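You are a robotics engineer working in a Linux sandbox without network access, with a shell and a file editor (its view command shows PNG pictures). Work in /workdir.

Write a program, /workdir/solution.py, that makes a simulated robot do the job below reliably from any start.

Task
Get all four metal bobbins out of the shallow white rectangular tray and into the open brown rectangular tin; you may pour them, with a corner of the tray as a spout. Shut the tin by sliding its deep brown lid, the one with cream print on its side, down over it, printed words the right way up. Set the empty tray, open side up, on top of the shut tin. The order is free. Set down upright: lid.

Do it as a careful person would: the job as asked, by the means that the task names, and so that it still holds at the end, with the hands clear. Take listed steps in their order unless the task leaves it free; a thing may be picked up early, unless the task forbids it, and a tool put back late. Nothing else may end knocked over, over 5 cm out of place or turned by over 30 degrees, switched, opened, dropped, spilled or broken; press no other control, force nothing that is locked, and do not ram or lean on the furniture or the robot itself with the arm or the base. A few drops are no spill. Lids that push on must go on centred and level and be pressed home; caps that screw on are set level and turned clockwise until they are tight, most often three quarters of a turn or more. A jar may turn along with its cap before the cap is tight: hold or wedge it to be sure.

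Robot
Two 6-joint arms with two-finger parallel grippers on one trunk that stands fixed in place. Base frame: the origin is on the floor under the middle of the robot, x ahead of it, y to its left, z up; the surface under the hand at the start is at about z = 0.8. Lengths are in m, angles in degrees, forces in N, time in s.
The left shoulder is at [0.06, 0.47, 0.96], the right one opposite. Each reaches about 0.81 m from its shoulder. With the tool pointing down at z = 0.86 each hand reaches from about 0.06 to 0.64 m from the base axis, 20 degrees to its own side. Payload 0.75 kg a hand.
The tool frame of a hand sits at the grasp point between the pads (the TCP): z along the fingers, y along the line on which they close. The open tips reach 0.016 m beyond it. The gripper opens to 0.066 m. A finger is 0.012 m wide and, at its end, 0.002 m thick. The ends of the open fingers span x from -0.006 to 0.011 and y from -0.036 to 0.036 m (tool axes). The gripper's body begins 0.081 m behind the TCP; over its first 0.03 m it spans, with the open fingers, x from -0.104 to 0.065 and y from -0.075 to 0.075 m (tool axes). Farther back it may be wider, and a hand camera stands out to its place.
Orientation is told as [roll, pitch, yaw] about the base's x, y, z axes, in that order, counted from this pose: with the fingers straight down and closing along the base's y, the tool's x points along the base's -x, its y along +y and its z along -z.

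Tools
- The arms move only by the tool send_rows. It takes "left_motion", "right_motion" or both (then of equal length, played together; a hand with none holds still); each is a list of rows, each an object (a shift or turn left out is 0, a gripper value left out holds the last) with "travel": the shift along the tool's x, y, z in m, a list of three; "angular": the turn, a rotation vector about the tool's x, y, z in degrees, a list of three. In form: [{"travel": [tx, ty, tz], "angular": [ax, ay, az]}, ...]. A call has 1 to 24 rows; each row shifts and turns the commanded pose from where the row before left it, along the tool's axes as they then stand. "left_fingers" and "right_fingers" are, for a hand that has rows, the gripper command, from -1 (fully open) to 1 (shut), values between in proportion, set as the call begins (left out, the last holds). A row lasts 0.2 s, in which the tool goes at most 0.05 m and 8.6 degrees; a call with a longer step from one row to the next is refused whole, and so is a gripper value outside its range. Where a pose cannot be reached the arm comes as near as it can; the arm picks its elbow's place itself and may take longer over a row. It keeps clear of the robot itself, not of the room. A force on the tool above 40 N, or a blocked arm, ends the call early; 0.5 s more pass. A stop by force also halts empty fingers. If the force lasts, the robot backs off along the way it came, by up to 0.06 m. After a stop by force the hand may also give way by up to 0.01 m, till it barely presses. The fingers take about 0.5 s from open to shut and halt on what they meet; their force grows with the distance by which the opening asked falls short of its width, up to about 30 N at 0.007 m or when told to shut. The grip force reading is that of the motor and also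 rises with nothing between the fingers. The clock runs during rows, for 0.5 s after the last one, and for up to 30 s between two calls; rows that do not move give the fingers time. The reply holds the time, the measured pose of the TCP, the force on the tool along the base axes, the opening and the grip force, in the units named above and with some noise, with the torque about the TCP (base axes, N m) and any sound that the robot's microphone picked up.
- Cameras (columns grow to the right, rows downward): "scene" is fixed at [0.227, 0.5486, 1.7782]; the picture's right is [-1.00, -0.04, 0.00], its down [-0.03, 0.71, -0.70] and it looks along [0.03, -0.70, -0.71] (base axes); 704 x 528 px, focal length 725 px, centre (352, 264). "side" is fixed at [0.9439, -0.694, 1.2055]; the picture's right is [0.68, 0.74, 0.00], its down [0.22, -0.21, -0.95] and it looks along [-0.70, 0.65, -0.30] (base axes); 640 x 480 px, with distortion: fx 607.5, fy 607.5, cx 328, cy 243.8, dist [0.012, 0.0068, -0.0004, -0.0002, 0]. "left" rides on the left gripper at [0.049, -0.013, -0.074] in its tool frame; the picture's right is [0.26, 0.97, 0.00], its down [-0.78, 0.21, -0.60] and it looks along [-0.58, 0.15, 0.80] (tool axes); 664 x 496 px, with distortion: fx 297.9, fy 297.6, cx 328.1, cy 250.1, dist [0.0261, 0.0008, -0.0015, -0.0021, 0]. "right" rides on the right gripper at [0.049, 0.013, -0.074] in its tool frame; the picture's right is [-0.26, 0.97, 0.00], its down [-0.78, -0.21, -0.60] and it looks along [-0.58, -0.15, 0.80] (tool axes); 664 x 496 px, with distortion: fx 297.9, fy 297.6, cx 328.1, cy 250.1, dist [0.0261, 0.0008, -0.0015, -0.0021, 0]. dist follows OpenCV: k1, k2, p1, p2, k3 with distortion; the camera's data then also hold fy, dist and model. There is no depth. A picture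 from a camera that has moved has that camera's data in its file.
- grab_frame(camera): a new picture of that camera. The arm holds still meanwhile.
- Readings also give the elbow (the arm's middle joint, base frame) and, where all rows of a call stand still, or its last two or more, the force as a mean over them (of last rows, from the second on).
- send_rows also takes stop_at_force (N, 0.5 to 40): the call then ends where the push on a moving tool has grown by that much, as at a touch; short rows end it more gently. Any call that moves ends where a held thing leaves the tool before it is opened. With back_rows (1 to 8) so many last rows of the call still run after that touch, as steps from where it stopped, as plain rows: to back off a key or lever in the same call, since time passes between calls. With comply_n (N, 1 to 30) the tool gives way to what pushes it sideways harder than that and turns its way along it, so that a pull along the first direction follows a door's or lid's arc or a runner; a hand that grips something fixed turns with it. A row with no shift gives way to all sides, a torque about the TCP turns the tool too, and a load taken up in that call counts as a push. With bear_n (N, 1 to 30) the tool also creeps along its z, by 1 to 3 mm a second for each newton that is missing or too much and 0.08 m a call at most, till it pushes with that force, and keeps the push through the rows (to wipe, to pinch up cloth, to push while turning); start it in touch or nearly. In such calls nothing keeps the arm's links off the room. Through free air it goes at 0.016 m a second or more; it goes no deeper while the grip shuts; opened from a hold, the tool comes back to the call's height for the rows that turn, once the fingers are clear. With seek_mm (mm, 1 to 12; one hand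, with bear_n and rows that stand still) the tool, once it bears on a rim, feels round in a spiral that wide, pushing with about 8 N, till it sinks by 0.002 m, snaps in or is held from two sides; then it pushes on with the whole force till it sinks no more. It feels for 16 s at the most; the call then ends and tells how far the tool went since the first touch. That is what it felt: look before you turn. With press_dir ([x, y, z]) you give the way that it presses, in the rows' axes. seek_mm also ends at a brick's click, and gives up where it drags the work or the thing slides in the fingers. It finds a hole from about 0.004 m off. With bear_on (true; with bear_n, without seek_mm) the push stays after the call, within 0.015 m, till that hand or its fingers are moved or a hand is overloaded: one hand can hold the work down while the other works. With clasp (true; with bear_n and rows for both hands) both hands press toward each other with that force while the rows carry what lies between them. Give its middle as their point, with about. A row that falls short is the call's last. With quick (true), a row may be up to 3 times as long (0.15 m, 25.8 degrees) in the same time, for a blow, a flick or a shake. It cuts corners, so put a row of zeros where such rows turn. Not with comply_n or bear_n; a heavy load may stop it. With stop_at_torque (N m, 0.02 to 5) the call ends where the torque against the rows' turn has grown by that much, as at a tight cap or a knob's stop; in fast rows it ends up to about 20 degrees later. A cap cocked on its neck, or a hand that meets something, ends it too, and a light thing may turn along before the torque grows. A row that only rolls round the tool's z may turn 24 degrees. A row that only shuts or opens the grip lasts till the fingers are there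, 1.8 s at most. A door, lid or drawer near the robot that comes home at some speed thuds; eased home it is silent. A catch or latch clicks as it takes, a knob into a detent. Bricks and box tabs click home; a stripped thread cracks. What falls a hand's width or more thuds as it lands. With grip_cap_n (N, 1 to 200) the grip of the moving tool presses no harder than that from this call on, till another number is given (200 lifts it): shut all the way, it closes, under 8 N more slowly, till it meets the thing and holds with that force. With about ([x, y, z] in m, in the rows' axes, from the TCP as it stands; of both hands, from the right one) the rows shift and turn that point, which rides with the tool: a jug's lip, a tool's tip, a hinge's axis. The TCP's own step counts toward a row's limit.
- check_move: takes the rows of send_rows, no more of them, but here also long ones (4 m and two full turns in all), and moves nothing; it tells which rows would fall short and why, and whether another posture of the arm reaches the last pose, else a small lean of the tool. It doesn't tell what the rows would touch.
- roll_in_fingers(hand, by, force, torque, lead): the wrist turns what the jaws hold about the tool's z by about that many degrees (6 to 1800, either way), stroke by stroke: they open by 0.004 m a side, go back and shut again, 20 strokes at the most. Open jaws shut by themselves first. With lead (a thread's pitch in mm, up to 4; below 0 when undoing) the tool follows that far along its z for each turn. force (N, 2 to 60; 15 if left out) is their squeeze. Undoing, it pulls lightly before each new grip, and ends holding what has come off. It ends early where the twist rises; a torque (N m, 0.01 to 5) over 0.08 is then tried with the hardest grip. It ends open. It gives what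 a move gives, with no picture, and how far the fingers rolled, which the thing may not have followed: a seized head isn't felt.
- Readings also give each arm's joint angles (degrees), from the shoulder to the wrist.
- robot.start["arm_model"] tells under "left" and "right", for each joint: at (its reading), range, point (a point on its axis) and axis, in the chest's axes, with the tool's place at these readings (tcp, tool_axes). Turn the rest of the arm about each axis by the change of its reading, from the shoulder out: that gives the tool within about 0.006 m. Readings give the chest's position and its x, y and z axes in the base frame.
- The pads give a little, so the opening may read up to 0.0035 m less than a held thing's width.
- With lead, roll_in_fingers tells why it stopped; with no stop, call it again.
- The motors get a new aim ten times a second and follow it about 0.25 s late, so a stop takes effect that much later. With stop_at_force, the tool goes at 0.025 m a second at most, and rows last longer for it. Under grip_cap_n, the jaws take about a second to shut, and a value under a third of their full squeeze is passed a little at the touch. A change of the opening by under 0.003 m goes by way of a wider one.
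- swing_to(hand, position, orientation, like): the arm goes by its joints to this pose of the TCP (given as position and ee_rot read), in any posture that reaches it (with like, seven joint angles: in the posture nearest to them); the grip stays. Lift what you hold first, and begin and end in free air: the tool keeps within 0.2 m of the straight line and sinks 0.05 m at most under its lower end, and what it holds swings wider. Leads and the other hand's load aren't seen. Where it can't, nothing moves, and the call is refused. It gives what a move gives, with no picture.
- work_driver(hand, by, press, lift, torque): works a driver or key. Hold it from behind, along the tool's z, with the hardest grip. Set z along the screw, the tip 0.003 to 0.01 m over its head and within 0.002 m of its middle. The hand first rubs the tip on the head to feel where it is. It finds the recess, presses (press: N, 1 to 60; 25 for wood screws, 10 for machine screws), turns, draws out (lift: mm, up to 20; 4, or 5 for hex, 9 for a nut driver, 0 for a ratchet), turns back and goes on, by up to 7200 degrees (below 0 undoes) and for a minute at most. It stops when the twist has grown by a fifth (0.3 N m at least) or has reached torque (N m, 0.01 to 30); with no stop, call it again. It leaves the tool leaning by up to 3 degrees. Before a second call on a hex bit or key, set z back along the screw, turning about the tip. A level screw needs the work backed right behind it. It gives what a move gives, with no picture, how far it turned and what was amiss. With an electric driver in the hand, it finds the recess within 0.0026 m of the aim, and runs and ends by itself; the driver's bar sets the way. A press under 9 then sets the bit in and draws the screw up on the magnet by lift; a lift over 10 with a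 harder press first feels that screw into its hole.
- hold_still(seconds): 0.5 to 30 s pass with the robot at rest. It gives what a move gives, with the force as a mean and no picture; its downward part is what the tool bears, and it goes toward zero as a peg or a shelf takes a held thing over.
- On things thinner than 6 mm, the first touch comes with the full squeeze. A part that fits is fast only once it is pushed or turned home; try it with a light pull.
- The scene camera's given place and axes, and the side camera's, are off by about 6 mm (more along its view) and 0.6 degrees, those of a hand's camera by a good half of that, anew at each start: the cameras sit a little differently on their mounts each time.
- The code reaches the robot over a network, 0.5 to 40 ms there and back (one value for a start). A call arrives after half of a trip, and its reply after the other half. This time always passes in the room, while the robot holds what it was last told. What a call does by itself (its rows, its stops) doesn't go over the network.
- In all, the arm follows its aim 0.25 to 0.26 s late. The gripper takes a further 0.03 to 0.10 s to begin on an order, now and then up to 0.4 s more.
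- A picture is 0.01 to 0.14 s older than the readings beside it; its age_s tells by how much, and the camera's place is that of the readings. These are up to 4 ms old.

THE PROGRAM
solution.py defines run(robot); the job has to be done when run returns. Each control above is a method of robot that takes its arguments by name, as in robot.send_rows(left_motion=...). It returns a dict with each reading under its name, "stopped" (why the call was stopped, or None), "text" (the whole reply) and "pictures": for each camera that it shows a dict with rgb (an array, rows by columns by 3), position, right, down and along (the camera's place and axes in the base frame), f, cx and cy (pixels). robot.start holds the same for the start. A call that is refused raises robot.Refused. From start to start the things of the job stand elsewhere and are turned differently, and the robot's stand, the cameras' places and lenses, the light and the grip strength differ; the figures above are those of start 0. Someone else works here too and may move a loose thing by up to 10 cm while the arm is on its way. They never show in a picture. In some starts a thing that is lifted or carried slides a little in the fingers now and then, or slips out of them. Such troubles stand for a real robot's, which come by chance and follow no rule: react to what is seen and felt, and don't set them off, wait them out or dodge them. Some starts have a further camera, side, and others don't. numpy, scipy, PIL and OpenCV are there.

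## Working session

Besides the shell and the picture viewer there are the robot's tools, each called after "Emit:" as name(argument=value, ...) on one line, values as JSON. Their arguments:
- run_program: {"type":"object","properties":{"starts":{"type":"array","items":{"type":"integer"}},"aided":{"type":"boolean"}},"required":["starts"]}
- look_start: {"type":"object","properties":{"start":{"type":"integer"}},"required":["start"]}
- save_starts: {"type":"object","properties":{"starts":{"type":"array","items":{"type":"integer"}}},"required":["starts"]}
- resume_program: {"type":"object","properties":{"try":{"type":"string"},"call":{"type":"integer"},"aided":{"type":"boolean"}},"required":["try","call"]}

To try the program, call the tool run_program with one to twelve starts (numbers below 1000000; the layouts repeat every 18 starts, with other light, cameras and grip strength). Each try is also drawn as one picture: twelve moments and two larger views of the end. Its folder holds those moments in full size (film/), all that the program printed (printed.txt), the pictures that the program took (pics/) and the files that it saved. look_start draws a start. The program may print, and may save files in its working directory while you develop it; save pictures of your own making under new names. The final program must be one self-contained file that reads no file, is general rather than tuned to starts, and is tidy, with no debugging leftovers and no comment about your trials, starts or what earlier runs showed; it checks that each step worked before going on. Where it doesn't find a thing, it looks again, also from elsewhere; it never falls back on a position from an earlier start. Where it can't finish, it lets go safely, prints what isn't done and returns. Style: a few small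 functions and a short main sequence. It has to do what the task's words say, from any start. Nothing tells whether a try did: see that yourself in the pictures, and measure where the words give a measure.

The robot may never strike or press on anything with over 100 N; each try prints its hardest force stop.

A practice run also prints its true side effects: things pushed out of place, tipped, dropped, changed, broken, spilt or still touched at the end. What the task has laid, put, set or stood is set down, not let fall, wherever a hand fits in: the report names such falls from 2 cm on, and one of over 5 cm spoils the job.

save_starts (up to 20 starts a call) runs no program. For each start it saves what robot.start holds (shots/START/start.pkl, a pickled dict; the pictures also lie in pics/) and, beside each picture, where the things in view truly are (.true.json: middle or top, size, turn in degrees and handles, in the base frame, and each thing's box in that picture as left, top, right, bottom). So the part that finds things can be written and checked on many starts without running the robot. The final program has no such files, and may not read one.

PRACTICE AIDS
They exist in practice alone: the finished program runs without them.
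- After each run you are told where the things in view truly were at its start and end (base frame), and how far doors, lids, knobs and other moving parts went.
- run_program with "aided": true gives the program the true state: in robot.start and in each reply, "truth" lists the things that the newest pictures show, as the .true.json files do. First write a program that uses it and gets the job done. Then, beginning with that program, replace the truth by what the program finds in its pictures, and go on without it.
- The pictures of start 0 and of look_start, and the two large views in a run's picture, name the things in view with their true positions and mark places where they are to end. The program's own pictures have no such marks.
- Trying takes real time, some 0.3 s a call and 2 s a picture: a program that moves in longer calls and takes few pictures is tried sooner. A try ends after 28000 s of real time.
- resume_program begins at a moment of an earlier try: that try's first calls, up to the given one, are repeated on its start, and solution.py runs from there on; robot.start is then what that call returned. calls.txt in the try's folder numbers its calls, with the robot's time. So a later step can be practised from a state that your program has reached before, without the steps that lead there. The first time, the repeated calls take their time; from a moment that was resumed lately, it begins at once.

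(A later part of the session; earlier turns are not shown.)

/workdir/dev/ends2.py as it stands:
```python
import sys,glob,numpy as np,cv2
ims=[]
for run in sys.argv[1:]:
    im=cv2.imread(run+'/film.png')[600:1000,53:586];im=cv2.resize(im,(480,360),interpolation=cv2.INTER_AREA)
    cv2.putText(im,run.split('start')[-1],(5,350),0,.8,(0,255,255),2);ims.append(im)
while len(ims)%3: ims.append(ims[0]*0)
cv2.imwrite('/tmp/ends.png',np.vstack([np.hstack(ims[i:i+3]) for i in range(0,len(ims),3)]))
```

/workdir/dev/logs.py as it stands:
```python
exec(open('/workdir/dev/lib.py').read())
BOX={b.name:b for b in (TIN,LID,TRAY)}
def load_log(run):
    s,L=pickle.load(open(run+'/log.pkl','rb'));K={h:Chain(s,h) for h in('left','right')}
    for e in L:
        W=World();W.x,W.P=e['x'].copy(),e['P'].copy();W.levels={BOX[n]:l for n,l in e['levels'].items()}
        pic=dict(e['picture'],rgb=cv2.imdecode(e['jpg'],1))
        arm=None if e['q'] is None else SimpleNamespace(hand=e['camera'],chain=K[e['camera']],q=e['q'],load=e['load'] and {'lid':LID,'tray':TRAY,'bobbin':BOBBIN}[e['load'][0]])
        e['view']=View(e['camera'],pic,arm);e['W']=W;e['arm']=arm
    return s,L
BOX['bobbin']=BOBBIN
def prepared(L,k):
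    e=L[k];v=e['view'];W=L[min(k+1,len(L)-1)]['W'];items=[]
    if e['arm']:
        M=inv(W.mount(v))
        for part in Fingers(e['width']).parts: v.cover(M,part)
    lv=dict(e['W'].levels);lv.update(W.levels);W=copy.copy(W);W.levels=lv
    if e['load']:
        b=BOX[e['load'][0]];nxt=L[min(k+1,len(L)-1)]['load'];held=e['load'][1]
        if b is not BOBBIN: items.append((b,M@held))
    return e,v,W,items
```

Emit:
run_program(starts=[3018,3019,3020,3021,3022,3023,3024,3025,3026,3027,3028,3029])

```text
start 3018: the program ran to its end; ended at 293 s after 218 calls; force stops 0; side effects: none; picture: runs/057_start3018/film.png
truly, at the start (base frame, m): full bobbin middle [0.263, 0.085, 0.809], turned -90.0 degrees; accessory tin middle [0.379, -0.069, 0.837], turned 133.0 degrees; empty bobbin middle [0.263, 0.035, 0.809], turned -90.0 degrees; empty bobbin middle [0.297, 0.035, 0.809], turned -90.0 degrees; full bobbin middle [0.297, 0.085, 0.809], turned -90.0 degrees; accessory tin lid middle [0.333, -0.317, 0.837], turned 69.0 degrees; bobbin tray middle [0.28, 0.06, 0.806], turned -90.0 degrees; leather tab middle [0.46, 0.065, 0.801], turned -83.0 degrees; leather strap middle [0.475, 0.125, 0.801], turned -95.0 degrees; leather strap middle [0.48, 0.185, 0.801], turned -86.0 degrees; heavy thread spool middle [0.57, 0.025, 0.822], turned -90.0 degrees; leather panel middle [0.57, -0.4, 0.801], turned -87.0 degrees
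truly, at the end (base frame, m): full bobbin middle [0.374, -0.059, 0.82], turned -62.0 degrees; accessory tin middle [0.386, -0.066, 0.837], turned 132.0 degrees; empty bobbin middle [0.377, -0.056, 0.809], turned -62.0 degrees; empty bobbin middle [0.392, -0.075, 0.809], turned -51.0 degrees; full bobbin middle [0.394, -0.079, 0.82], turned -78.0 degrees; accessory tin lid middle [0.386, -0.065, 0.842], turned 133.0 degrees; bobbin tray middle [0.388, -0.063, 0.885], turned -48.0 degrees; leather panel middle [0.57, -0.4, 0.801], turned -87.0 degrees; leather wax tin middle [0.56, -0.55, 0.811], turned -90.0 degrees; leather strap middle [0.48, 0.185, 0.801], turned -86.0 degrees

start 3019: the program ran to its end; ended at 268 s after 218 calls; force stops 0; side effects: none; picture: runs/057_start3019/film.png
truly, at the start (base frame, m): full bobbin middle [0.413, -0.024, 0.809], turned -90.0 degrees; accessory tin middle [0.466, -0.186, 0.837], turned 84.0 degrees; empty bobbin middle [0.413, -0.074, 0.809], turned -90.0 degrees; empty bobbin middle [0.447, -0.074, 0.809], turned -90.0 degrees; full bobbin middle [0.447, -0.024, 0.809], turned -90.0 degrees; accessory tin lid middle [0.353, -0.366, 0.837], turned -1.0 degrees; bobbin tray middle [0.43, -0.049, 0.806], turned -90.0 degrees; leather tab middle [0.61, -0.044, 0.801], turned -83.0 degrees; leather strap middle [0.625, 0.016, 0.801], turned -95.0 degrees; leather strap middle [0.63, 0.076, 0.801], turned -86.0 degrees
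truly, at the end (base frame, m): full bobbin middle [0.47, -0.178, 0.809], turned -111.0 degrees; accessory tin middle [0.472, -0.191, 0.837], turned 84.0 degrees; empty bobbin middle [0.471, -0.206, 0.809], turned -96.0 degrees; empty bobbin middle [0.466, -0.205, 0.82], turned -96.0 degrees; full bobbin middle [0.473, -0.179, 0.82], turned -112.0 degrees; accessory tin lid middle [0.472, -0.191, 0.842], turned 84.0 degrees; bobbin tray middle [0.472, -0.192, 0.885], turned -95.0 degrees; leather panel middle [0.62, -0.4, 0.801], turned -87.0 degrees; leather wax tin middle [0.61, -0.55, 0.811], turned -90.0 degrees

start 3020: the program ran to its end; ended at 298 s after 227 calls; force stops 0; side effects: none; picture: runs/057_start3020/film.png
truly, at the start (base frame, m): full bobbin middle [0.242, 0.185, 0.809], turned -90.0 degrees; accessory tin middle [0.274, 0.004, 0.837], turned 40.0 degrees; empty bobbin middle [0.242, 0.135, 0.809], turned -90.0 degrees; empty bobbin middle [0.276, 0.135, 0.809], turned -90.0 degrees; full bobbin middle [0.276, 0.185, 0.809], turned -90.0 degrees; accessory tin lid middle [0.316, -0.203, 0.837], turned 20.0 degrees; bobbin tray middle [0.259, 0.16, 0.806], turned -90.0 degrees; leather tab middle [0.439, 0.165, 0.801], turned -83.0 degrees; leather strap middle [0.454, 0.225, 0.801], turned -95.0 degrees; leather strap middle [0.459, 0.285, 0.801], turned -86.0 degrees; heavy thread spool middle [0.549, 0.125, 0.822], turned -90.0 degrees
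truly, at the end (base frame, m): accessory tin lid middle [0.274, 0.012, 0.842], turned 39.0 degrees; bobbin tray middle [0.276, 0.013, 0.885], turned -140.0 degrees; leather strap middle [0.459, 0.285, 0.801], turned -86.0 degrees; leather wax tin middle [0.56, -0.45, 0.811], turned -90.0 degrees; leather strap middle [0.454, 0.225, 0.801], turned -95.0 degrees; leather panel middle [0.57, -0.3, 0.801], turned -87.0 degrees; sponge middle [0.57, -0.58, 0.816]; leather tab middle [0.439, 0.165, 0.801], turned -83.0 degrees

start 3021: the program ran to its end; ended at 279 s after 218 calls; force stops 0; side effects: none; picture: runs/057_start3021/film.png
truly, at the start (base frame, m): full bobbin middle [0.363, 0.01, 0.809], turned -90.0 degrees; accessory tin middle [0.435, -0.228, 0.837], turned -45.0 degrees; empty bobbin middle [0.363, -0.04, 0.809], turned -90.0 degrees; empty bobbin middle [0.397, -0.04, 0.809], turned -90.0 degrees; full bobbin middle [0.397, 0.01, 0.809], turned -90.0 degrees; accessory tin lid middle [0.372, -0.345, 0.837], turned 166.0 degrees; bobbin tray middle [0.38, -0.015, 0.806], turned -90.0 degrees; leather panel middle [0.57, -0.4, 0.801], turned -87.0 degrees; leather tab middle [0.56, -0.01, 0.801], turned -83.0 degrees; leather strap middle [0.575, 0.05, 0.801], turned -95.0 degrees; leather wax tin middle [0.56, -0.55, 0.811], turned -90.0 degrees; leather strap middle [0.58, 0.11, 0.801], turned -86.0 degrees
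truly, at the end (base frame, m): full bobbin middle [0.427, -0.212, 0.82], turned -59.0 degrees; accessory tin middle [0.437, -0.221, 0.837], turned -45.0 degrees; empty bobbin middle [0.427, -0.212, 0.809], turned -60.0 degrees; empty bobbin middle [0.449, -0.23, 0.809], turned -60.0 degrees; full bobbin middle [0.446, -0.229, 0.82], turned -68.0 degrees; accessory tin lid middle [0.437, -0.22, 0.842], turned 135.0 degrees; bobbin tray middle [0.438, -0.219, 0.885], turned -45.0 degrees; leather panel middle [0.57, -0.4, 0.801], turned -87.0 degrees; leather wax tin middle [0.56, -0.55, 0.811], turned -90.0 degrees

start 3022: the program ran to its end; ended at 333 s after 254 calls; force stops 0; side effects: none; picture: runs/057_start3022/film.png
truly, at the start (base frame, m): full bobbin middle [0.413, 0.146, 0.809], turned -90.0 degrees; accessory tin middle [0.336, -0.052, 0.837], turned -166.0 degrees; empty bobbin middle [0.413, 0.096, 0.809], turned -90.0 degrees; empty bobbin middle [0.447, 0.096, 0.809], turned -90.0 degrees; full bobbin middle [0.447, 0.146, 0.809], turned -90.0 degrees; accessory tin lid middle [0.501, -0.134, 0.837], turned 116.0 degrees; bobbin tray middle [0.43, 0.121, 0.806], turned -90.0 degrees; leather tab middle [0.61, 0.126, 0.801], turned -83.0 degrees; leather strap middle [0.625, 0.186, 0.801], turned -95.0 degrees; leather strap middle [0.63, 0.246, 0.801], turned -86.0 degrees
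truly, at the end (base frame, m): accessory tin middle [0.33, -0.045, 0.837], turned -166.0 degrees; accessory tin lid middle [0.33, -0.045, 0.842], turned 14.0 degrees; bobbin tray middle [0.334, -0.045, 0.885], turned -167.0 degrees; leather wax tin middle [0.61, -0.45, 0.811], turned -90.0 degrees; leather panel middle [0.62, -0.3, 0.801], turned -87.0 degrees; sponge middle [0.62, -0.58, 0.816]
the fingers missed the bobbin

start 3023: the program ran to its end; ended at 278 s after 220 calls; force stops 0; side effects: none; picture: runs/057_start3023/film.png
truly, at the start (base frame, m): full bobbin middle [0.29, 0.085, 0.809], turned -90.0 degrees; accessory tin middle [0.307, -0.12, 0.837], turned -90.0 degrees; empty bobbin middle [0.29, 0.035, 0.809], turned -90.0 degrees; empty bobbin middle [0.324, 0.035, 0.809], turned -90.0 degrees; full bobbin middle [0.324, 0.085, 0.809], turned -90.0 degrees; accessory tin lid middle [0.401, -0.204, 0.837], turned -96.0 degrees; bobbin tray middle [0.307, 0.06, 0.806], turned -90.0 degrees; leather tab middle [0.487, 0.065, 0.801], turned -83.0 degrees; leather strap middle [0.502, 0.125, 0.801], turned -95.0 degrees; leather strap middle [0.507, 0.185, 0.801], turned -86.0 degrees; heavy thread spool middle [0.597, 0.025, 0.822], turned -90.0 degrees; leather panel middle [0.62, -0.4, 0.801], turned -87.0 degrees
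truly, at the end (base frame, m): full bobbin middle [0.316, -0.142, 0.82], turned -106.0 degrees; accessory tin middle [0.315, -0.127, 0.837], turned -90.0 degrees; empty bobbin middle [0.316, -0.114, 0.809], turned -106.0 degrees; empty bobbin middle [0.315, -0.142, 0.809], turned -66.0 degrees; full bobbin middle [0.313, -0.115, 0.82], turned -105.0 degrees; accessory tin lid middle [0.315, -0.126, 0.842], turned -90.0 degrees; bobbin tray middle [0.316, -0.127, 0.885], turned -91.0 degrees; leather panel middle [0.62, -0.4, 0.801], turned -87.0 degrees; leather wax tin middle [0.61, -0.55, 0.811], turned -90.0 degrees; leather strap middle [0.507, 0.185, 0.801], turned -86.0 degrees

start 3024: the program ran to its end; ended at 283 s after 227 calls; force stops 0; side effects: none; picture: runs/057_start3024/film.png
truly, at the start (base frame, m): full bobbin middle [0.363, -0.077, 0.809], turned -90.0 degrees; accessory tin middle [0.324, -0.233, 0.837], turned -105.0 degrees; empty bobbin middle [0.363, -0.127, 0.809], turned -90.0 degrees; empty bobbin middle [0.397, -0.127, 0.809], turned -90.0 degrees; full bobbin middle [0.397, -0.077, 0.809], turned -90.0 degrees; accessory tin lid middle [0.358, -0.46, 0.837], turned -109.0 degrees; bobbin tray middle [0.38, -0.102, 0.806], turned -90.0 degrees; folding knee lever arm middle [0.701, 0.578, 0.851], turned to -0.0 degrees (shut 0.0, open 80.0); hand wheel middle [0.81, 0.534, 1.037], turned to 0.0 degrees (shut 0.0, open 360.0); repair ticket middle [0.734, 0.365, 0.801]; knee lever middle [0.556, 0.578, 0.657], turned to -0.0 degrees (shut 0.0, open 12.0); leather wax tin middle [0.56, -0.55, 0.811], turned -90.0 degrees; leather panel middle [0.57, -0.4, 0.801], turned -87.0 degrees
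truly, at the end (base frame, m): accessory tin middle [0.33, -0.241, 0.837], turned -105.0 degrees; accessory tin lid middle [0.329, -0.241, 0.842], turned -106.0 degrees; bobbin tray middle [0.329, -0.241, 0.885], turned -106.0 degrees; leather panel middle [0.57, -0.4, 0.801], turned -87.0 degrees; leather wax tin middle [0.56, -0.55, 0.811], turned -90.0 degrees
truly, parts that move: folding knee lever arm turns from 0 (shut) to 80 (open) degrees: -0 at the start, -0 to -0 on the way, -0 at the end; hand wheel turns from 0 (shut) to 360 (open) degrees: 0 at the start, 0 to 0 on the way, 0 at the end; knee lever turns from 0 (shut) to 12 (open) degrees: -0 at the start, -0 to -0 on the way, -0 at the end

start 3025: the program ran to its end; ended at 310 s after 232 calls; force stops 0; side effects: none; picture: runs/057_start3025/film.png
truly, at the start (base frame, m): full bobbin middle [0.265, 0.185, 0.809], turned -90.0 degrees; accessory tin middle [0.357, -0.013, 0.837], turned 59.0 degrees; empty bobbin middle [0.265, 0.135, 0.809], turned -90.0 degrees; empty bobbin middle [0.299, 0.135, 0.809], turned -90.0 degrees; full bobbin middle [0.299, 0.185, 0.809], turned -90.0 degrees; accessory tin lid middle [0.394, -0.229, 0.837], turned 65.0 degrees; bobbin tray middle [0.282, 0.16, 0.806], turned -90.0 degrees; leather tab middle [0.462, 0.165, 0.801], turned -83.0 degrees; leather strap middle [0.477, 0.225, 0.801], turned -95.0 degrees; leather strap middle [0.482, 0.285, 0.801], turned -86.0 degrees; heavy thread spool middle [0.572, 0.125, 0.822], turned -90.0 degrees; leather panel middle [0.57, -0.3, 0.801], turned -87.0 degrees
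truly, at the end (base frame, m): accessory tin middle [0.367, -0.012, 0.837], turned 58.0 degrees; accessory tin lid middle [0.367, -0.011, 0.842], turned 58.0 degrees; bobbin tray middle [0.37, -0.013, 0.885], turned -121.0 degrees; leather strap middle [0.482, 0.285, 0.801], turned -86.0 degrees; leather wax tin middle [0.56, -0.45, 0.811], turned -90.0 degrees; leather strap middle [0.477, 0.225, 0.801], turned -95.0 degrees; leather panel middle [0.57, -0.3, 0.801], turned -87.0 degrees; sponge middle [0.57, -0.58, 0.816]; leather tab middle [0.462, 0.165, 0.801], turned -83.0 degrees

start 3026: the program ran to its end; ended at 304 s after 230 calls; force stops 0; side effects: none; picture: runs/057_start3026/film.png
truly, at the start (base frame, m): full bobbin middle [0.363, 0.263, 0.809], turned -90.0 degrees; accessory tin middle [0.298, 0.047, 0.837], turned 100.0 degrees; empty bobbin middle [0.363, 0.213, 0.809], turned -90.0 degrees; empty bobbin middle [0.397, 0.213, 0.809], turned -90.0 degrees; full bobbin middle [0.397, 0.263, 0.809], turned -90.0 degrees; accessory tin lid middle [0.482, -0.124, 0.837], turned 78.0 degrees; bobbin tray middle [0.38, 0.238, 0.806], turned -90.0 degrees
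truly, at the end (base frame, m): accessory tin middle [0.302, 0.051, 0.837], turned 100.0 degrees; accessory tin lid middle [0.302, 0.051, 0.842], turned 100.0 degrees; bobbin tray middle [0.303, 0.054, 0.885], turned -80.0 degrees; leather wax tin middle [0.56, -0.45, 0.811], turned -90.0 degrees; leather strap middle [0.58, 0.363, 0.801], turned -86.0 degrees; leather strap middle [0.575, 0.303, 0.801], turned -95.0 degrees; sponge middle [0.57, -0.58, 0.816]; leather tab middle [0.56, 0.243, 0.801], turned -83.0 degrees; leather panel middle [0.57, -0.3, 0.801], turned -87.0 degrees

start 3027: the program ran to its end; ended at 324 s after 248 calls; force stops 0; side effects: none; picture: runs/057_start3027/film.png
truly, at the start (base frame, m): full bobbin middle [0.363, 0.26, 0.809], turned -90.0 degrees; accessory tin middle [0.441, 0.055, 0.837], turned 59.0 degrees; empty bobbin middle [0.363, 0.21, 0.809], turned -90.0 degrees; empty bobbin middle [0.397, 0.21, 0.809], turned -90.0 degrees; full bobbin middle [0.397, 0.26, 0.809], turned -90.0 degrees; accessory tin lid middle [0.382, -0.185, 0.837], turned -98.0 degrees; bobbin tray middle [0.38, 0.235, 0.806], turned -90.0 degrees; leather tab middle [0.56, 0.24, 0.801], turned -83.0 degrees; leather strap middle [0.575, 0.3, 0.801], turned -95.0 degrees; leather strap middle [0.58, 0.36, 0.801], turned -86.0 degrees; heavy thread spool middle [0.67, 0.2, 0.822], turned -90.0 degrees
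truly, at the end (base frame, m): accessory tin middle [0.451, 0.058, 0.837], turned 58.0 degrees; accessory tin lid middle [0.452, 0.058, 0.842], turned -122.0 degrees; bobbin tray middle [0.454, 0.055, 0.885], turned -122.0 degrees; leather wax tin middle [0.56, -0.45, 0.811], turned -90.0 degrees; leather strap middle [0.58, 0.36, 0.801], turned -86.0 degrees; leather panel middle [0.57, -0.3, 0.801], turned -87.0 degrees; leather strap middle [0.575, 0.3, 0.801], turned -95.0 degrees; sponge middle [0.57, -0.58, 0.816]; leather tab middle [0.56, 0.24, 0.801], turned -83.0 degrees
truly, parts that move: knee lever turns from 0 (shut) to 12 (open) degrees: -0 at the start, -0 to -0 on the way, -0 at the end
the fingers missed the bobbin

start 3028: the program ran to its end; ended at 308 s after 231 calls; force stops 0; side effects: none; picture: runs/057_start3028/film.png
truly, at the start (base frame, m): full bobbin middle [0.363, 0.117, 0.809], turned -90.0 degrees; accessory tin middle [0.432, -0.048, 0.837], turned -150.0 degrees; empty bobbin middle [0.363, 0.067, 0.809], turned -90.0 degrees; empty bobbin middle [0.397, 0.067, 0.809], turned -90.0 degrees; full bobbin middle [0.397, 0.117, 0.809], turned -90.0 degrees; accessory tin lid middle [0.414, -0.22, 0.837], turned 129.0 degrees; bobbin tray middle [0.38, 0.092, 0.806], turned -90.0 degrees; leather tab middle [0.56, 0.097, 0.801], turned -83.0 degrees; leather strap middle [0.575, 0.157, 0.801], turned -95.0 degrees; leather strap middle [0.58, 0.217, 0.801], turned -86.0 degrees; leather panel middle [0.57, -0.25, 0.801], turned -87.0 degrees; heavy thread spool middle [0.67, 0.057, 0.822], turned -90.0 degrees
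truly, at the end (base frame, m): accessory tin middle [0.431, -0.042, 0.837], turned -150.0 degrees; accessory tin lid middle [0.431, -0.041, 0.842], turned -150.0 degrees; bobbin tray middle [0.43, -0.042, 0.885], turned -149.0 degrees; leather wax tin middle [0.56, -0.4, 0.811], turned -90.0 degrees; sponge middle [0.57, -0.53, 0.816]; leather panel middle [0.57, -0.25, 0.801], turned -87.0 degrees; leather strap middle [0.58, 0.217, 0.801], turned -86.0 degrees

start 3029: the program ran to its end; ended at 302 s after 230 calls; force stops 0; side effects: none; picture: runs/057_start3029/film.png
truly, at the start (base frame, m): full bobbin middle [0.363, 0.226, 0.809], turned -90.0 degrees; accessory tin middle [0.365, -0.013, 0.837], turned -28.0 degrees; empty bobbin middle [0.363, 0.176, 0.809], turned -90.0 degrees; empty bobbin middle [0.397, 0.176, 0.809], turned -90.0 degrees; full bobbin middle [0.397, 0.226, 0.809], turned -90.0 degrees; accessory tin lid middle [0.441, -0.279, 0.837], turned -17.0 degrees; bobbin tray middle [0.38, 0.201, 0.806], turned -90.0 degrees; leather tab middle [0.56, 0.206, 0.801], turned -83.0 degrees; leather strap middle [0.575, 0.266, 0.801], turned -95.0 degrees; leather strap middle [0.58, 0.326, 0.801], turned -86.0 degrees
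truly, at the end (base frame, m): accessory tin middle [0.365, -0.002, 0.837], turned -28.0 degrees; accessory tin lid middle [0.365, -0.003, 0.842], turned -28.0 degrees; bobbin tray middle [0.367, -0.004, 0.885], turned 152.0 degrees; leather wax tin middle [0.56, -0.5, 0.811], turned -90.0 degrees; leather panel middle [0.57, -0.35, 0.801], turned -87.0 degrees; leather strap middle [0.58, 0.326, 0.801], turned -86.0 degrees; leather strap middle [0.575, 0.266, 0.801], turned -95.0 degrees; leather tab middle [0.56, 0.206, 0.801], turned -83.0 degrees; sponge middle [0.57, -0.63, 0.816]
```

```bash
cd /workdir; md5sum solution.py dev/final_v9.py; python3 dev/ends2.py runs/057_*; cat dev/intin.py | head -30; ls runs/057_start3020 runs/057_start3020/film; ls runs/057_start3020/pics | grep png | tr '\n' ' '
```

```text
b6762a67b75d6b537b2dc1cf46a5b4f3  solution.py
b6762a67b75d6b537b2dc1cf46a5b4f3  dev/final_v9.py
exec(open('/workdir/dev/logs.py').read())
ims=[]
for run in sys.argv[1:]:
    s,L=load_log(run);k=max(k for k,e in enumerate(L) if e['load'] and e['load'][0]=='bobbin')
    v=L[k]['view'];im=(255*(v.rgb.clip(0,255)/255)**.55).astype(np.uint8)[20:350,110:550];im=cv2.resize(im,(400,300))
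    cv2.putText(im,run.split('start')[-1],(5,22),0,.7,(255,255,0),2);ims.append(im)
while len(ims)%4: ims.append(ims[0]*0)
Image.fromarray(np.vstack([np.hstack(ims[i:i+4]) for i in range(0,len(ims),4)])).save('/tmp/intin.png')
runs/057_start3020:
calls.txt
film
film.png
pics
printed.txt
solution.py

runs/057_start3020/film:
00_0s.png
01_19s.png
02_45s.png
03_63s.png
04_81s.png
05_103s.png
06_122s.png
07_151s.png
08_181s.png
09_217s.png
10_266s.png
11_298s.png
000_left.png 000_right.png 000_scene.png 000_side.png 003_right.png 006_right.png 009_right.png 013_left.png 016_left.png 019_left.png 022_left.png 024_left.png 041_left.png 049_left.png 057_left.png 060_left.png 077_left.png 085_left.png 093_left.png 096_left.png 112_left.png 120_left.png 128_left.png 130_left.png 146_left.png 154_left.png 162_left.png 166_right.png 168_right.png 171_right.png 173_right.png 175_right.png 189_right.png 191_right.png 222_right.png 224_scene.png 225_side.png 227_left.png 229_left.png 231_left.png 250_left.png 260_left.png 
```

View /tmp/ends.png

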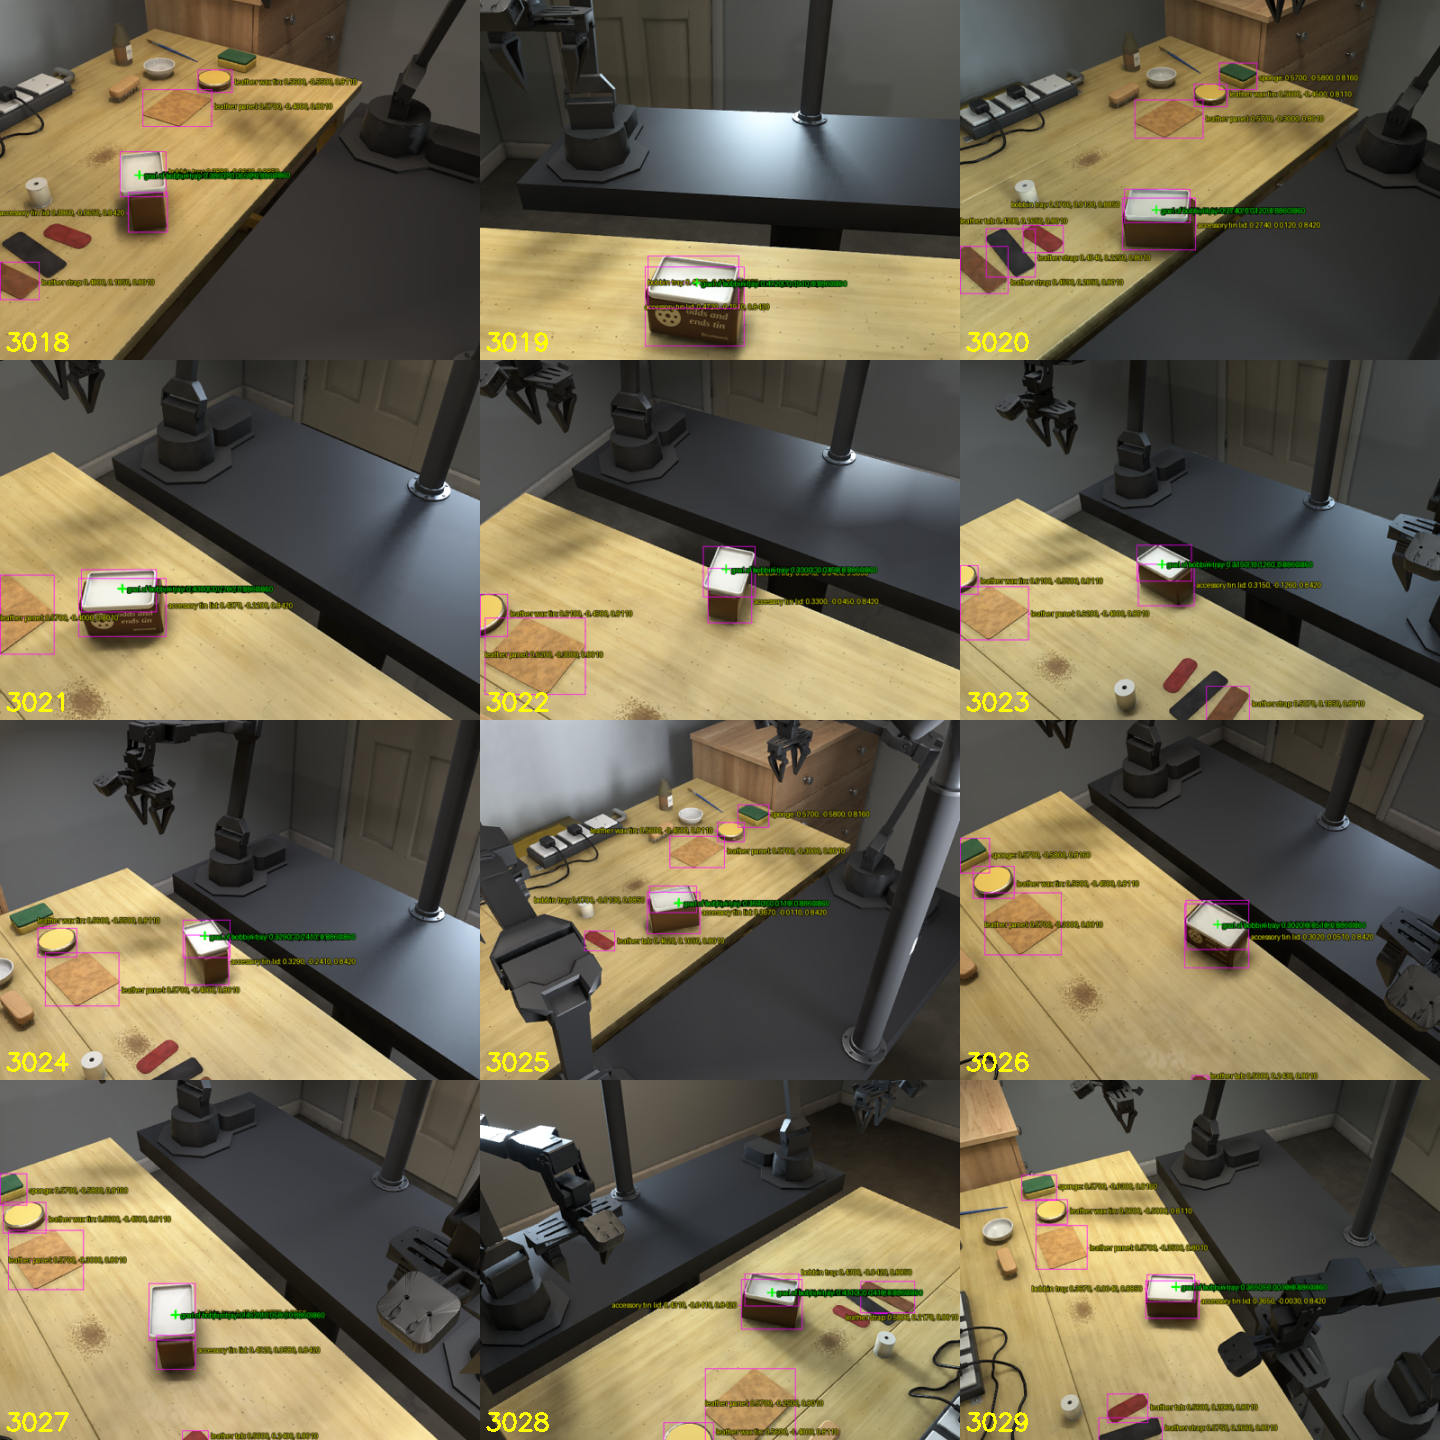

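Emit:
run_program(starts=[3030,3031,3032,3033,3034,3035,3036,3037,3038,3039,3040,3041])

```text
start 3030: the program ran to its end; ended at 277 s after 218 calls; force stops 0; side effects: none; picture: runs/058_start3030/film.png
truly, at the start (base frame, m): full bobbin middle [0.285, 0.085, 0.809], turned -90.0 degrees; accessory tin middle [0.412, -0.218, 0.837], turned 43.0 degrees; empty bobbin middle [0.285, 0.035, 0.809], turned -90.0 degrees; empty bobbin middle [0.319, 0.035, 0.809], turned -90.0 degrees; full bobbin middle [0.319, 0.085, 0.809], turned -90.0 degrees; accessory tin lid middle [0.343, -0.411, 0.837], turned 17.0 degrees; bobbin tray middle [0.302, 0.06, 0.806], turned -90.0 degrees; leather tab middle [0.482, 0.065, 0.801], turned -83.0 degrees; leather strap middle [0.497, 0.125, 0.801], turned -95.0 degrees; leather strap middle [0.502, 0.185, 0.801], turned -86.0 degrees; heavy thread spool middle [0.592, 0.025, 0.822], turned -90.0 degrees
truly, at the end (base frame, m): full bobbin middle [0.402, -0.236, 0.82], turned -154.0 degrees; accessory tin middle [0.414, -0.227, 0.837], turned 43.0 degrees; empty bobbin middle [0.404, -0.238, 0.809], turned -137.0 degrees; empty bobbin middle [0.426, -0.219, 0.809], turned -137.0 degrees; full bobbin middle [0.425, -0.217, 0.82], turned -168.0 degrees; accessory tin lid middle [0.414, -0.227, 0.842], turned 43.0 degrees; bobbin tray middle [0.415, -0.227, 0.885], turned -137.0 degrees; leather panel middle [0.57, -0.4, 0.801], turned -87.0 degrees; leather wax tin middle [0.56, -0.55, 0.811], turned -90.0 degrees; leather strap middle [0.502, 0.185, 0.801], turned -86.0 degrees

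start 3031: the program ran to its end; ended at 316 s after 232 calls; force stops 0; side effects: none; picture: runs/058_start3031/film.png
truly, at the start (base frame, m): full bobbin middle [0.293, 0.135, 0.809], turned -90.0 degrees; accessory tin middle [0.421, 0.003, 0.837], turned -110.0 degrees; empty bobbin middle [0.293, 0.085, 0.809], turned -90.0 degrees; empty bobbin middle [0.327, 0.085, 0.809], turned -90.0 degrees; full bobbin middle [0.327, 0.135, 0.809], turned -90.0 degrees; accessory tin lid middle [0.392, -0.233, 0.837], turned 134.0 degrees; bobbin tray middle [0.31, 0.11, 0.806], turned -90.0 degrees; leather tab middle [0.49, 0.115, 0.801], turned -83.0 degrees; leather strap middle [0.505, 0.175, 0.801], turned -95.0 degrees; leather strap middle [0.51, 0.235, 0.801], turned -86.0 degrees; heavy thread spool middle [0.6, 0.075, 0.822], turned -90.0 degrees; leather panel middle [0.62, -0.35, 0.801], turned -87.0 degrees
truly, at the end (base frame, m): accessory tin middle [0.431, 0.004, 0.837], turned -109.0 degrees; accessory tin lid middle [0.432, 0.005, 0.842], turned -110.0 degrees; bobbin tray middle [0.43, 0.003, 0.885], turned -108.0 degrees; leather strap middle [0.51, 0.235, 0.801], turned -86.0 degrees; leather wax tin middle [0.61, -0.5, 0.811], turned -90.0 degrees; leather panel middle [0.62, -0.35, 0.801], turned -87.0 degrees; leather strap middle [0.505, 0.175, 0.801], turned -95.0 degrees

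start 3032: the program ran to its end; ended at 350 s after 270 calls; force stops 0; side effects: none; picture: runs/058_start3032/film.png
truly, at the start (base frame, m): full bobbin middle [0.363, 0.186, 0.809], turned -90.0 degrees; accessory tin middle [0.399, 0.031, 0.837], turned 89.0 degrees; empty bobbin middle [0.363, 0.136, 0.809], turned -90.0 degrees; empty bobbin middle [0.397, 0.136, 0.809], turned -90.0 degrees; full bobbin middle [0.397, 0.186, 0.809], turned -90.0 degrees; accessory tin lid middle [0.404, -0.162, 0.837], turned 115.0 degrees; bobbin tray middle [0.38, 0.161, 0.806], turned -90.0 degrees; leather tab middle [0.56, 0.166, 0.801], turned -83.0 degrees; leather strap middle [0.575, 0.226, 0.801], turned -95.0 degrees; leather strap middle [0.58, 0.286, 0.801], turned -86.0 degrees
truly, at the end (base frame, m): accessory tin middle [0.407, 0.037, 0.837], turned 89.0 degrees; accessory tin lid middle [0.408, 0.038, 0.842], turned 89.0 degrees; bobbin tray middle [0.409, 0.036, 0.885], turned -91.0 degrees; leather wax tin middle [0.56, -0.5, 0.811], turned -90.0 degrees; leather panel middle [0.57, -0.35, 0.801], turned -87.0 degrees; leather strap middle [0.58, 0.286, 0.801], turned -86.0 degrees; sponge middle [0.57, -0.63, 0.816]; leather strap middle [0.575, 0.226, 0.801], turned -95.0 degrees
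truly, parts that move: folding knee lever arm turns from 0 (shut) to 80 (open) degrees: -0 at the start, -0 to -0 on the way, -0 at the end; knee lever turns from 0 (shut) to 12 (open) degrees: -0 at the start, -0 to -0 on the way, -0 at the end
the fingers missed the tray
stopped in row 2 (left hand): the held thing left the tool; the commanded pose is now the measured one

start 3033: the program ran to its end; ended at 329 s after 253 calls; force stops 0; side effects: none; picture: runs/058_start3033/film.png
truly, at the start (base frame, m): full bobbin middle [0.363, 0.206, 0.809], turned -90.0 degrees; accessory tin middle [0.433, -0.012, 0.837], turned -171.0 degrees; empty bobbin middle [0.363, 0.156, 0.809], turned -90.0 degrees; empty bobbin middle [0.397, 0.156, 0.809], turned -90.0 degrees; full bobbin middle [0.397, 0.206, 0.809], turned -90.0 degrees; accessory tin lid middle [0.398, -0.2, 0.837], turned -147.0 degrees; bobbin tray middle [0.38, 0.181, 0.806], turned -90.0 degrees; leather tab middle [0.56, 0.186, 0.801], turned -83.0 degrees; leather strap middle [0.575, 0.246, 0.801], turned -95.0 degrees; leather strap middle [0.58, 0.306, 0.801], turned -86.0 degrees; heavy thread spool middle [0.67, 0.146, 0.822], turned -90.0 degrees
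truly, at the end (base frame, m): accessory tin lid middle [0.427, -0.006, 0.842], turned -171.0 degrees; bobbin tray middle [0.426, -0.005, 0.885], turned -173.0 degrees; leather panel middle [0.57, -0.4, 0.801], turned -87.0 degrees; leather wax tin middle [0.56, -0.55, 0.811], turned -90.0 degrees; leather strap middle [0.58, 0.306, 0.801], turned -86.0 degrees; leather strap middle [0.575, 0.246, 0.801], turned -95.0 degrees; leather tab middle [0.56, 0.186, 0.801], turned -83.0 degrees
truly, parts that move: knee lever turns from 0 (shut) to 12 (open) degrees: -0 at the start, -0 to -0 on the way, -0 at the end
the fingers missed the tray

start 3034: the program ran to its end; ended at 268 s after 218 calls; force stops 0; side effects: none; picture: runs/058_start3034/film.png
truly, at the start (base frame, m): full bobbin middle [0.413, -0.017, 0.809], turned -90.0 degrees; accessory tin middle [0.37, -0.166, 0.837], turned 148.0 degrees; empty bobbin middle [0.413, -0.067, 0.809], turned -90.0 degrees; empty bobbin middle [0.447, -0.067, 0.809], turned -90.0 degrees; full bobbin middle [0.447, -0.017, 0.809], turned -90.0 degrees; accessory tin lid middle [0.355, -0.31, 0.837], turned -8.0 degrees; bobbin tray middle [0.43, -0.042, 0.806], turned -90.0 degrees; leather panel middle [0.62, -0.35, 0.801], turned -87.0 degrees; leather wax tin middle [0.61, -0.5, 0.811], turned -90.0 degrees; leather tab middle [0.61, -0.037, 0.801], turned -83.0 degrees; leather strap middle [0.625, 0.023, 0.801], turned -95.0 degrees; leather strap middle [0.63, 0.083, 0.801], turned -86.0 degrees
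truly, at the end (base frame, m): full bobbin middle [0.361, -0.15, 0.82], turned -47.0 degrees; accessory tin middle [0.372, -0.158, 0.837], turned 148.0 degrees; empty bobbin middle [0.36, -0.15, 0.809], turned -33.0 degrees; empty bobbin middle [0.392, -0.166, 0.809], turned -32.0 degrees; full bobbin middle [0.368, -0.169, 0.815], turned -62.0 degrees; accessory tin lid middle [0.372, -0.157, 0.842], turned -32.0 degrees; bobbin tray middle [0.372, -0.157, 0.885], turned 149.0 degrees; leather wax tin middle [0.61, -0.5, 0.811], turned -90.0 degrees; leather panel middle [0.62, -0.35, 0.801], turned -87.0 degrees

start 3035: the program ran to its end; ended at 315 s after 246 calls; force stops 0; side effects: none; picture: runs/058_start3035/film.png
truly, at the start (base frame, m): full bobbin middle [0.363, -0.006, 0.809], turned -90.0 degrees; accessory tin middle [0.275, -0.243, 0.837], turned 59.0 degrees; empty bobbin middle [0.363, -0.056, 0.809], turned -90.0 degrees; empty bobbin middle [0.397, -0.056, 0.809], turned -90.0 degrees; full bobbin middle [0.397, -0.006, 0.809], turned -90.0 degrees; accessory tin lid middle [0.467, -0.346, 0.837], turned -88.0 degrees; bobbin tray middle [0.38, -0.031, 0.806], turned -90.0 degrees; leather wax tin middle [0.56, -0.45, 0.811], turned -90.0 degrees; leather panel middle [0.57, -0.3, 0.801], turned -87.0 degrees; leather tab middle [0.56, -0.026, 0.801], turned -83.0 degrees; leather strap middle [0.575, 0.034, 0.801], turned -95.0 degrees; sponge middle [0.57, -0.58, 0.816]; leather strap middle [0.58, 0.094, 0.801], turned -86.0 degrees; dip dish middle [0.72, -0.42, 0.815], turned -90.0 degrees; nail brush middle [0.72, -0.28, 0.817], turned -85.0 degrees; heavy thread spool middle [0.67, -0.066, 0.822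], turned -90.0 degrees
truly, at the end (base frame, m): full bobbin middle [0.273, -0.265, 0.82], turned -120.0 degrees; accessory tin middle [0.28, -0.252, 0.837], turned 59.0 degrees; empty bobbin middle [0.273, -0.265, 0.809], turned -136.0 degrees; empty bobbin middle [0.285, -0.24, 0.809], turned -136.0 degrees; full bobbin middle [0.286, -0.24, 0.82], turned -137.0 degrees; accessory tin lid middle [0.279, -0.251, 0.842], turned -121.0 degrees; bobbin tray middle [0.275, -0.254, 0.885], turned -121.0 degrees; leather wax tin middle [0.56, -0.45, 0.811], turned -90.0 degrees; sponge middle [0.57, -0.58, 0.816]; leather panel middle [0.57, -0.3, 0.801], turned -87.0 degrees
stopped in row 4 (right hand): the held thing left the tool; the commanded pose is now the measured one

start 3036: the program ran to its end; ended at 300 s after 218 calls; force stops 0; side effects: none; picture: runs/058_start3036/film.png
truly, at the start (base frame, m): full bobbin middle [0.263, 0.085, 0.809], turned -90.0 degrees; accessory tin middle [0.379, -0.069, 0.837], turned 133.0 degrees; empty bobbin middle [0.263, 0.035, 0.809], turned -90.0 degrees; empty bobbin middle [0.297, 0.035, 0.809], turned -90.0 degrees; full bobbin middle [0.297, 0.085, 0.809], turned -90.0 degrees; accessory tin lid middle [0.333, -0.317, 0.837], turned 69.0 degrees; bobbin tray middle [0.28, 0.06, 0.806], turned -90.0 degrees; leather tab middle [0.46, 0.065, 0.801], turned -83.0 degrees; leather strap middle [0.475, 0.125, 0.801], turned -95.0 degrees; leather strap middle [0.48, 0.185, 0.801], turned -86.0 degrees; heavy thread spool middle [0.57, 0.025, 0.822], turned -90.0 degrees
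truly, at the end (base frame, m): full bobbin middle [0.393, -0.079, 0.82], turned -63.0 degrees; accessory tin middle [0.387, -0.067, 0.837], turned 133.0 degrees; empty bobbin middle [0.377, -0.057, 0.809], turned -47.0 degrees; empty bobbin middle [0.396, -0.077, 0.809], turned -63.0 degrees; full bobbin middle [0.377, -0.058, 0.82], turned -77.0 degrees; accessory tin lid middle [0.387, -0.066, 0.842], turned 133.0 degrees; bobbin tray middle [0.389, -0.065, 0.885], turned -47.0 degrees; leather panel middle [0.57, -0.4, 0.801], turned -87.0 degrees; leather wax tin middle [0.56, -0.55, 0.811], turned -90.0 degrees; leather strap middle [0.48, 0.185, 0.801], turned -86.0 degrees

start 3037: the program ran to its end; ended at 274 s after 218 calls; force stops 0; side effects: none; picture: runs/058_start3037/film.png
truly, at the start (base frame, m): full bobbin middle [0.413, -0.024, 0.809], turned -90.0 degrees; accessory tin middle [0.466, -0.186, 0.837], turned 84.0 degrees; empty bobbin middle [0.413, -0.074, 0.809], turned -90.0 degrees; empty bobbin middle [0.447, -0.074, 0.809], turned -90.0 degrees; full bobbin middle [0.447, -0.024, 0.809], turned -90.0 degrees; accessory tin lid middle [0.353, -0.366, 0.837], turned -1.0 degrees; bobbin tray middle [0.43, -0.049, 0.806], turned -90.0 degrees; folding knee lever arm middle [0.751, 0.578, 0.851], turned to -0.0 degrees (shut 0.0, open 80.0); leather panel middle [0.62, -0.4, 0.801], turned -87.0 degrees
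truly, at the end (base frame, m): accessory tin middle [0.472, -0.191, 0.837], turned 84.0 degrees; accessory tin lid middle [0.472, -0.192, 0.842], turned 84.0 degrees; bobbin tray middle [0.473, -0.192, 0.885], turned -96.0 degrees; leather panel middle [0.62, -0.4, 0.801], turned -87.0 degrees; leather wax tin middle [0.61, -0.55, 0.811], turned -90.0 degrees
truly, parts that move: folding knee lever arm turns from 0 (shut) to 80 (open) degrees: -0 at the start, -0 to -0 on the way, -0 at the end

start 3038: the program ran to its end; ended at 307 s after 233 calls; force stops 0; side effects: none; picture: runs/058_start3038/film.png
truly, at the start (base frame, m): full bobbin middle [0.242, 0.185, 0.809], turned -90.0 degrees; accessory tin middle [0.274, 0.004, 0.837], turned 40.0 degrees; empty bobbin middle [0.242, 0.135, 0.809], turned -90.0 degrees; empty bobbin middle [0.276, 0.135, 0.809], turned -90.0 degrees; full bobbin middle [0.276, 0.185, 0.809], turned -90.0 degrees; accessory tin lid middle [0.316, -0.203, 0.837], turned 20.0 degrees; bobbin tray middle [0.259, 0.16, 0.806], turned -90.0 degrees; leather tab middle [0.439, 0.165, 0.801], turned -83.0 degrees; leather strap middle [0.454, 0.225, 0.801], turned -95.0 degrees; leather strap middle [0.459, 0.285, 0.801], turned -86.0 degrees; heavy thread spool middle [0.549, 0.125, 0.822], turned -90.0 degrees
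truly, at the end (base frame, m): accessory tin middle [0.274, 0.012, 0.837], turned 40.0 degrees; accessory tin lid middle [0.274, 0.012, 0.842], turned 40.0 degrees; bobbin tray middle [0.276, 0.012, 0.885], turned -140.0 degrees; leather strap middle [0.459, 0.285, 0.801], turned -86.0 degrees; leather wax tin middle [0.56, -0.45, 0.811], turned -90.0 degrees; leather strap middle [0.454, 0.225, 0.801], turned -95.0 degrees; sponge middle [0.57, -0.58, 0.816]; leather panel middle [0.57, -0.3, 0.801], turned -87.0 degrees; leather tab middle [0.439, 0.165, 0.801], turned -83.0 degrees

start 3039: the program ran to its end; ended at 303 s after 236 calls; force stops 0; side effects: none; picture: runs/058_start3039/film.png
truly, at the start (base frame, m): full bobbin middle [0.363, 0.01, 0.809], turned -90.0 degrees; accessory tin middle [0.435, -0.228, 0.837], turned -45.0 degrees; empty bobbin middle [0.363, -0.04, 0.809], turned -90.0 degrees; empty bobbin middle [0.397, -0.04, 0.809], turned -90.0 degrees; full bobbin middle [0.397, 0.01, 0.809], turned -90.0 degrees; accessory tin lid middle [0.372, -0.345, 0.837], turned 166.0 degrees; bobbin tray middle [0.38, -0.015, 0.806], turned -90.0 degrees; leather tab middle [0.56, -0.01, 0.801], turned -83.0 degrees; leather strap middle [0.575, 0.05, 0.801], turned -95.0 degrees; leather strap middle [0.58, 0.11, 0.801], turned -86.0 degrees; leather panel middle [0.57, -0.4, 0.801], turned -87.0 degrees; leather wax tin middle [0.56, -0.55, 0.811], turned -90.0 degrees
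truly, at the end (base frame, m): full bobbin middle [0.427, -0.223, 0.809], turned 24.0 degrees; accessory tin middle [0.437, -0.221, 0.837], turned -45.0 degrees; empty bobbin middle [0.427, -0.204, 0.815], turned 15.0 degrees; empty bobbin middle [0.447, -0.231, 0.809], turned -135.0 degrees; full bobbin middle [0.45, -0.23, 0.82], turned -60.0 degrees; accessory tin lid middle [0.437, -0.22, 0.842], turned 135.0 degrees; bobbin tray middle [0.439, -0.22, 0.885], turned -45.0 degrees; leather panel middle [0.57, -0.4, 0.801], turned -87.0 degrees; leather wax tin middle [0.56, -0.55, 0.811], turned -90.0 degrees
the fingers missed the bobbin

start 3040: the program ran to its end; ended at 229 s after 163 calls; force stops 0; side effects: none; picture: runs/058_start3040/film.png
truly, at the start (base frame, m): full bobbin middle [0.413, 0.146, 0.809], turned -90.0 degrees; accessory tin middle [0.336, -0.052, 0.837], turned -166.0 degrees; empty bobbin middle [0.413, 0.096, 0.809], turned -90.0 degrees; empty bobbin middle [0.447, 0.096, 0.809], turned -90.0 degrees; full bobbin middle [0.447, 0.146, 0.809], turned -90.0 degrees; accessory tin lid middle [0.501, -0.134, 0.837], turned 116.0 degrees; bobbin tray middle [0.43, 0.121, 0.806], turned -90.0 degrees; leather tab middle [0.61, 0.126, 0.801], turned -83.0 degrees; leather strap middle [0.625, 0.186, 0.801], turned -95.0 degrees; leather strap middle [0.63, 0.246, 0.801], turned -86.0 degrees; leather panel middle [0.62, -0.3, 0.801], turned -87.0 degrees
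truly, at the end (base frame, m): full bobbin middle [0.354, -0.046, 0.815], turned -158.0 degrees; accessory tin middle [0.336, -0.052, 0.837], turned -166.0 degrees; empty bobbin middle [0.327, -0.062, 0.82], turned -167.0 degrees; empty bobbin middle [0.358, -0.058, 0.815], turned -158.0 degrees; full bobbin middle [0.326, -0.056, 0.809], turned -148.0 degrees; accessory tin lid middle [0.562, -0.129, 0.837], turned 109.0 degrees; bobbin tray middle [0.427, 0.121, 0.806], turned -90.0 degrees; leather wax tin middle [0.61, -0.45, 0.811], turned -90.0 degrees; leather panel middle [0.62, -0.3, 0.801], turned -87.0 degrees; sponge middle [0.62, -0.58, 0.816]
the right hand met something
the lid has been moved
no arm reaches the lid
no arm gets the lid to a free spot
no arm reaches the lid
no arm gets the lid to a free spot
no arm reaches the lid
no arm gets the lid to a free spot
no arm reaches the lid
no arm gets the lid to a free spot
no arm reaches the lid
no arm gets the lid to a free spot
not done: shut the tin
not done: stack the tray

start 3041: the program ran to its end; ended at 330 s after 259 calls; force stops 0; side effects: none; picture: runs/058_start3041/film.png
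truly, at the start (base frame, m): full bobbin middle [0.29, 0.085, 0.809], turned -90.0 degrees; accessory tin middle [0.307, -0.12, 0.837], turned -90.0 degrees; empty bobbin middle [0.29, 0.035, 0.809], turned -90.0 degrees; empty bobbin middle [0.324, 0.035, 0.809], turned -90.0 degrees; full bobbin middle [0.324, 0.085, 0.809], turned -90.0 degrees; accessory tin lid middle [0.401, -0.204, 0.837], turned -96.0 degrees; bobbin tray middle [0.307, 0.06, 0.806], turned -90.0 degrees; leather tab middle [0.487, 0.065, 0.801], turned -83.0 degrees; leather strap middle [0.502, 0.125, 0.801], turned -95.0 degrees; leather strap middle [0.507, 0.185, 0.801], turned -86.0 degrees; heavy thread spool middle [0.597, 0.025, 0.822], turned -90.0 degrees
truly, at the end (base frame, m): full bobbin middle [0.325, -0.143, 0.82], turned -106.0 degrees; accessory tin middle [0.314, -0.124, 0.837], turned -91.0 degrees; empty bobbin middle [0.326, -0.111, 0.809], turned -91.0 degrees; empty bobbin middle [0.32, -0.143, 0.809], turned -144.0 degrees; full bobbin middle [0.326, -0.11, 0.82], turned -124.0 degrees; accessory tin lid middle [0.314, -0.124, 0.842], turned -91.0 degrees; bobbin tray middle [0.314, -0.126, 0.885], turned -92.0 degrees; leather panel middle [0.62, -0.4, 0.801], turned -87.0 degrees; leather wax tin middle [0.61, -0.55, 0.811], turned -90.0 degrees; leather strap middle [0.507, 0.185, 0.801], turned -86.0 degrees
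the fingers missed the bobbin
the right hand met something
```

```bash
cd /workdir; python3 dev/ends2.py runs/058_*; cut -c1-200 runs/058_start3040/calls.txt | tail -50; ls runs/058_start3040/pics | grep png | tr '\n' ' '
```

```text
114 151.2 s send_rows
115 152.2 s send_rows
116 153.3 s send_rows
117 154.4 s send_rows
118 155.6 s send_rows
119 156.7 s send_rows
120 157.9 s send_rows
121 160.6 s send_rows
122 160.6 s grab_frame
123 161.7 s send_rows
124 163.1 s send_rows
125 164.0 s send_rows
126 164.9 s send_rows
127 165.9 s send_rows
128 166.6 s send_rows
129 166.7 s grab_frame
130 167.9 s send_rows
131 168.8 s send_rows
132 170.1 s send_rows
133 171.5 s send_rows
134 172.4 s send_rows
135 174.3 s send_rows
136 174.3 s grab_frame
137 177.6 s send_rows
138 180.3 s send_rows
139 180.4 s grab_frame
140 185.7 s send_rows
141 185.7 s grab_frame
142 191.0 s send_rows
143 191.0 s grab_frame
144 196.3 s send_rows
145 196.3 s grab_frame
146 197.4 s send_rows
147 197.4 s grab_frame
148 198.6 s send_rows
149 200.0 s send_rows
150 201.1 s send_rows
151 202.3 s send_rows
152 203.2 s send_rows
153 204.9 s send_rows
154 205.7 s send_rows
155 207.2 s send_rows
156 207.3 s grab_frame
157 212.9 s send_rows
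158 213.9 s send_rows
159 213.9 s grab_frame
160 219.9 s send_rows
161 220.9 s send_rows
162 220.9 s grab_frame
163 229.2 s send_rows
000_left.png 000_right.png 000_scene.png 000_side.png 004_right.png 006_right.png 009_right.png 013_left.png 016_left.png 019_left.png 022_left.png 024_left.png 041_left.png 049_left.png 057_left.png 060_left.png 077_left.png 085_left.png 093_left.png 096_left.png 112_left.png 120_left.png 128_left.png 130_left.png 146_left.png 154_left.png 162_left.png 165_right.png 168_right.png 170_right.png 173_right.png 175_right.png 185_right.png 188_right.png 192_right.png 
```

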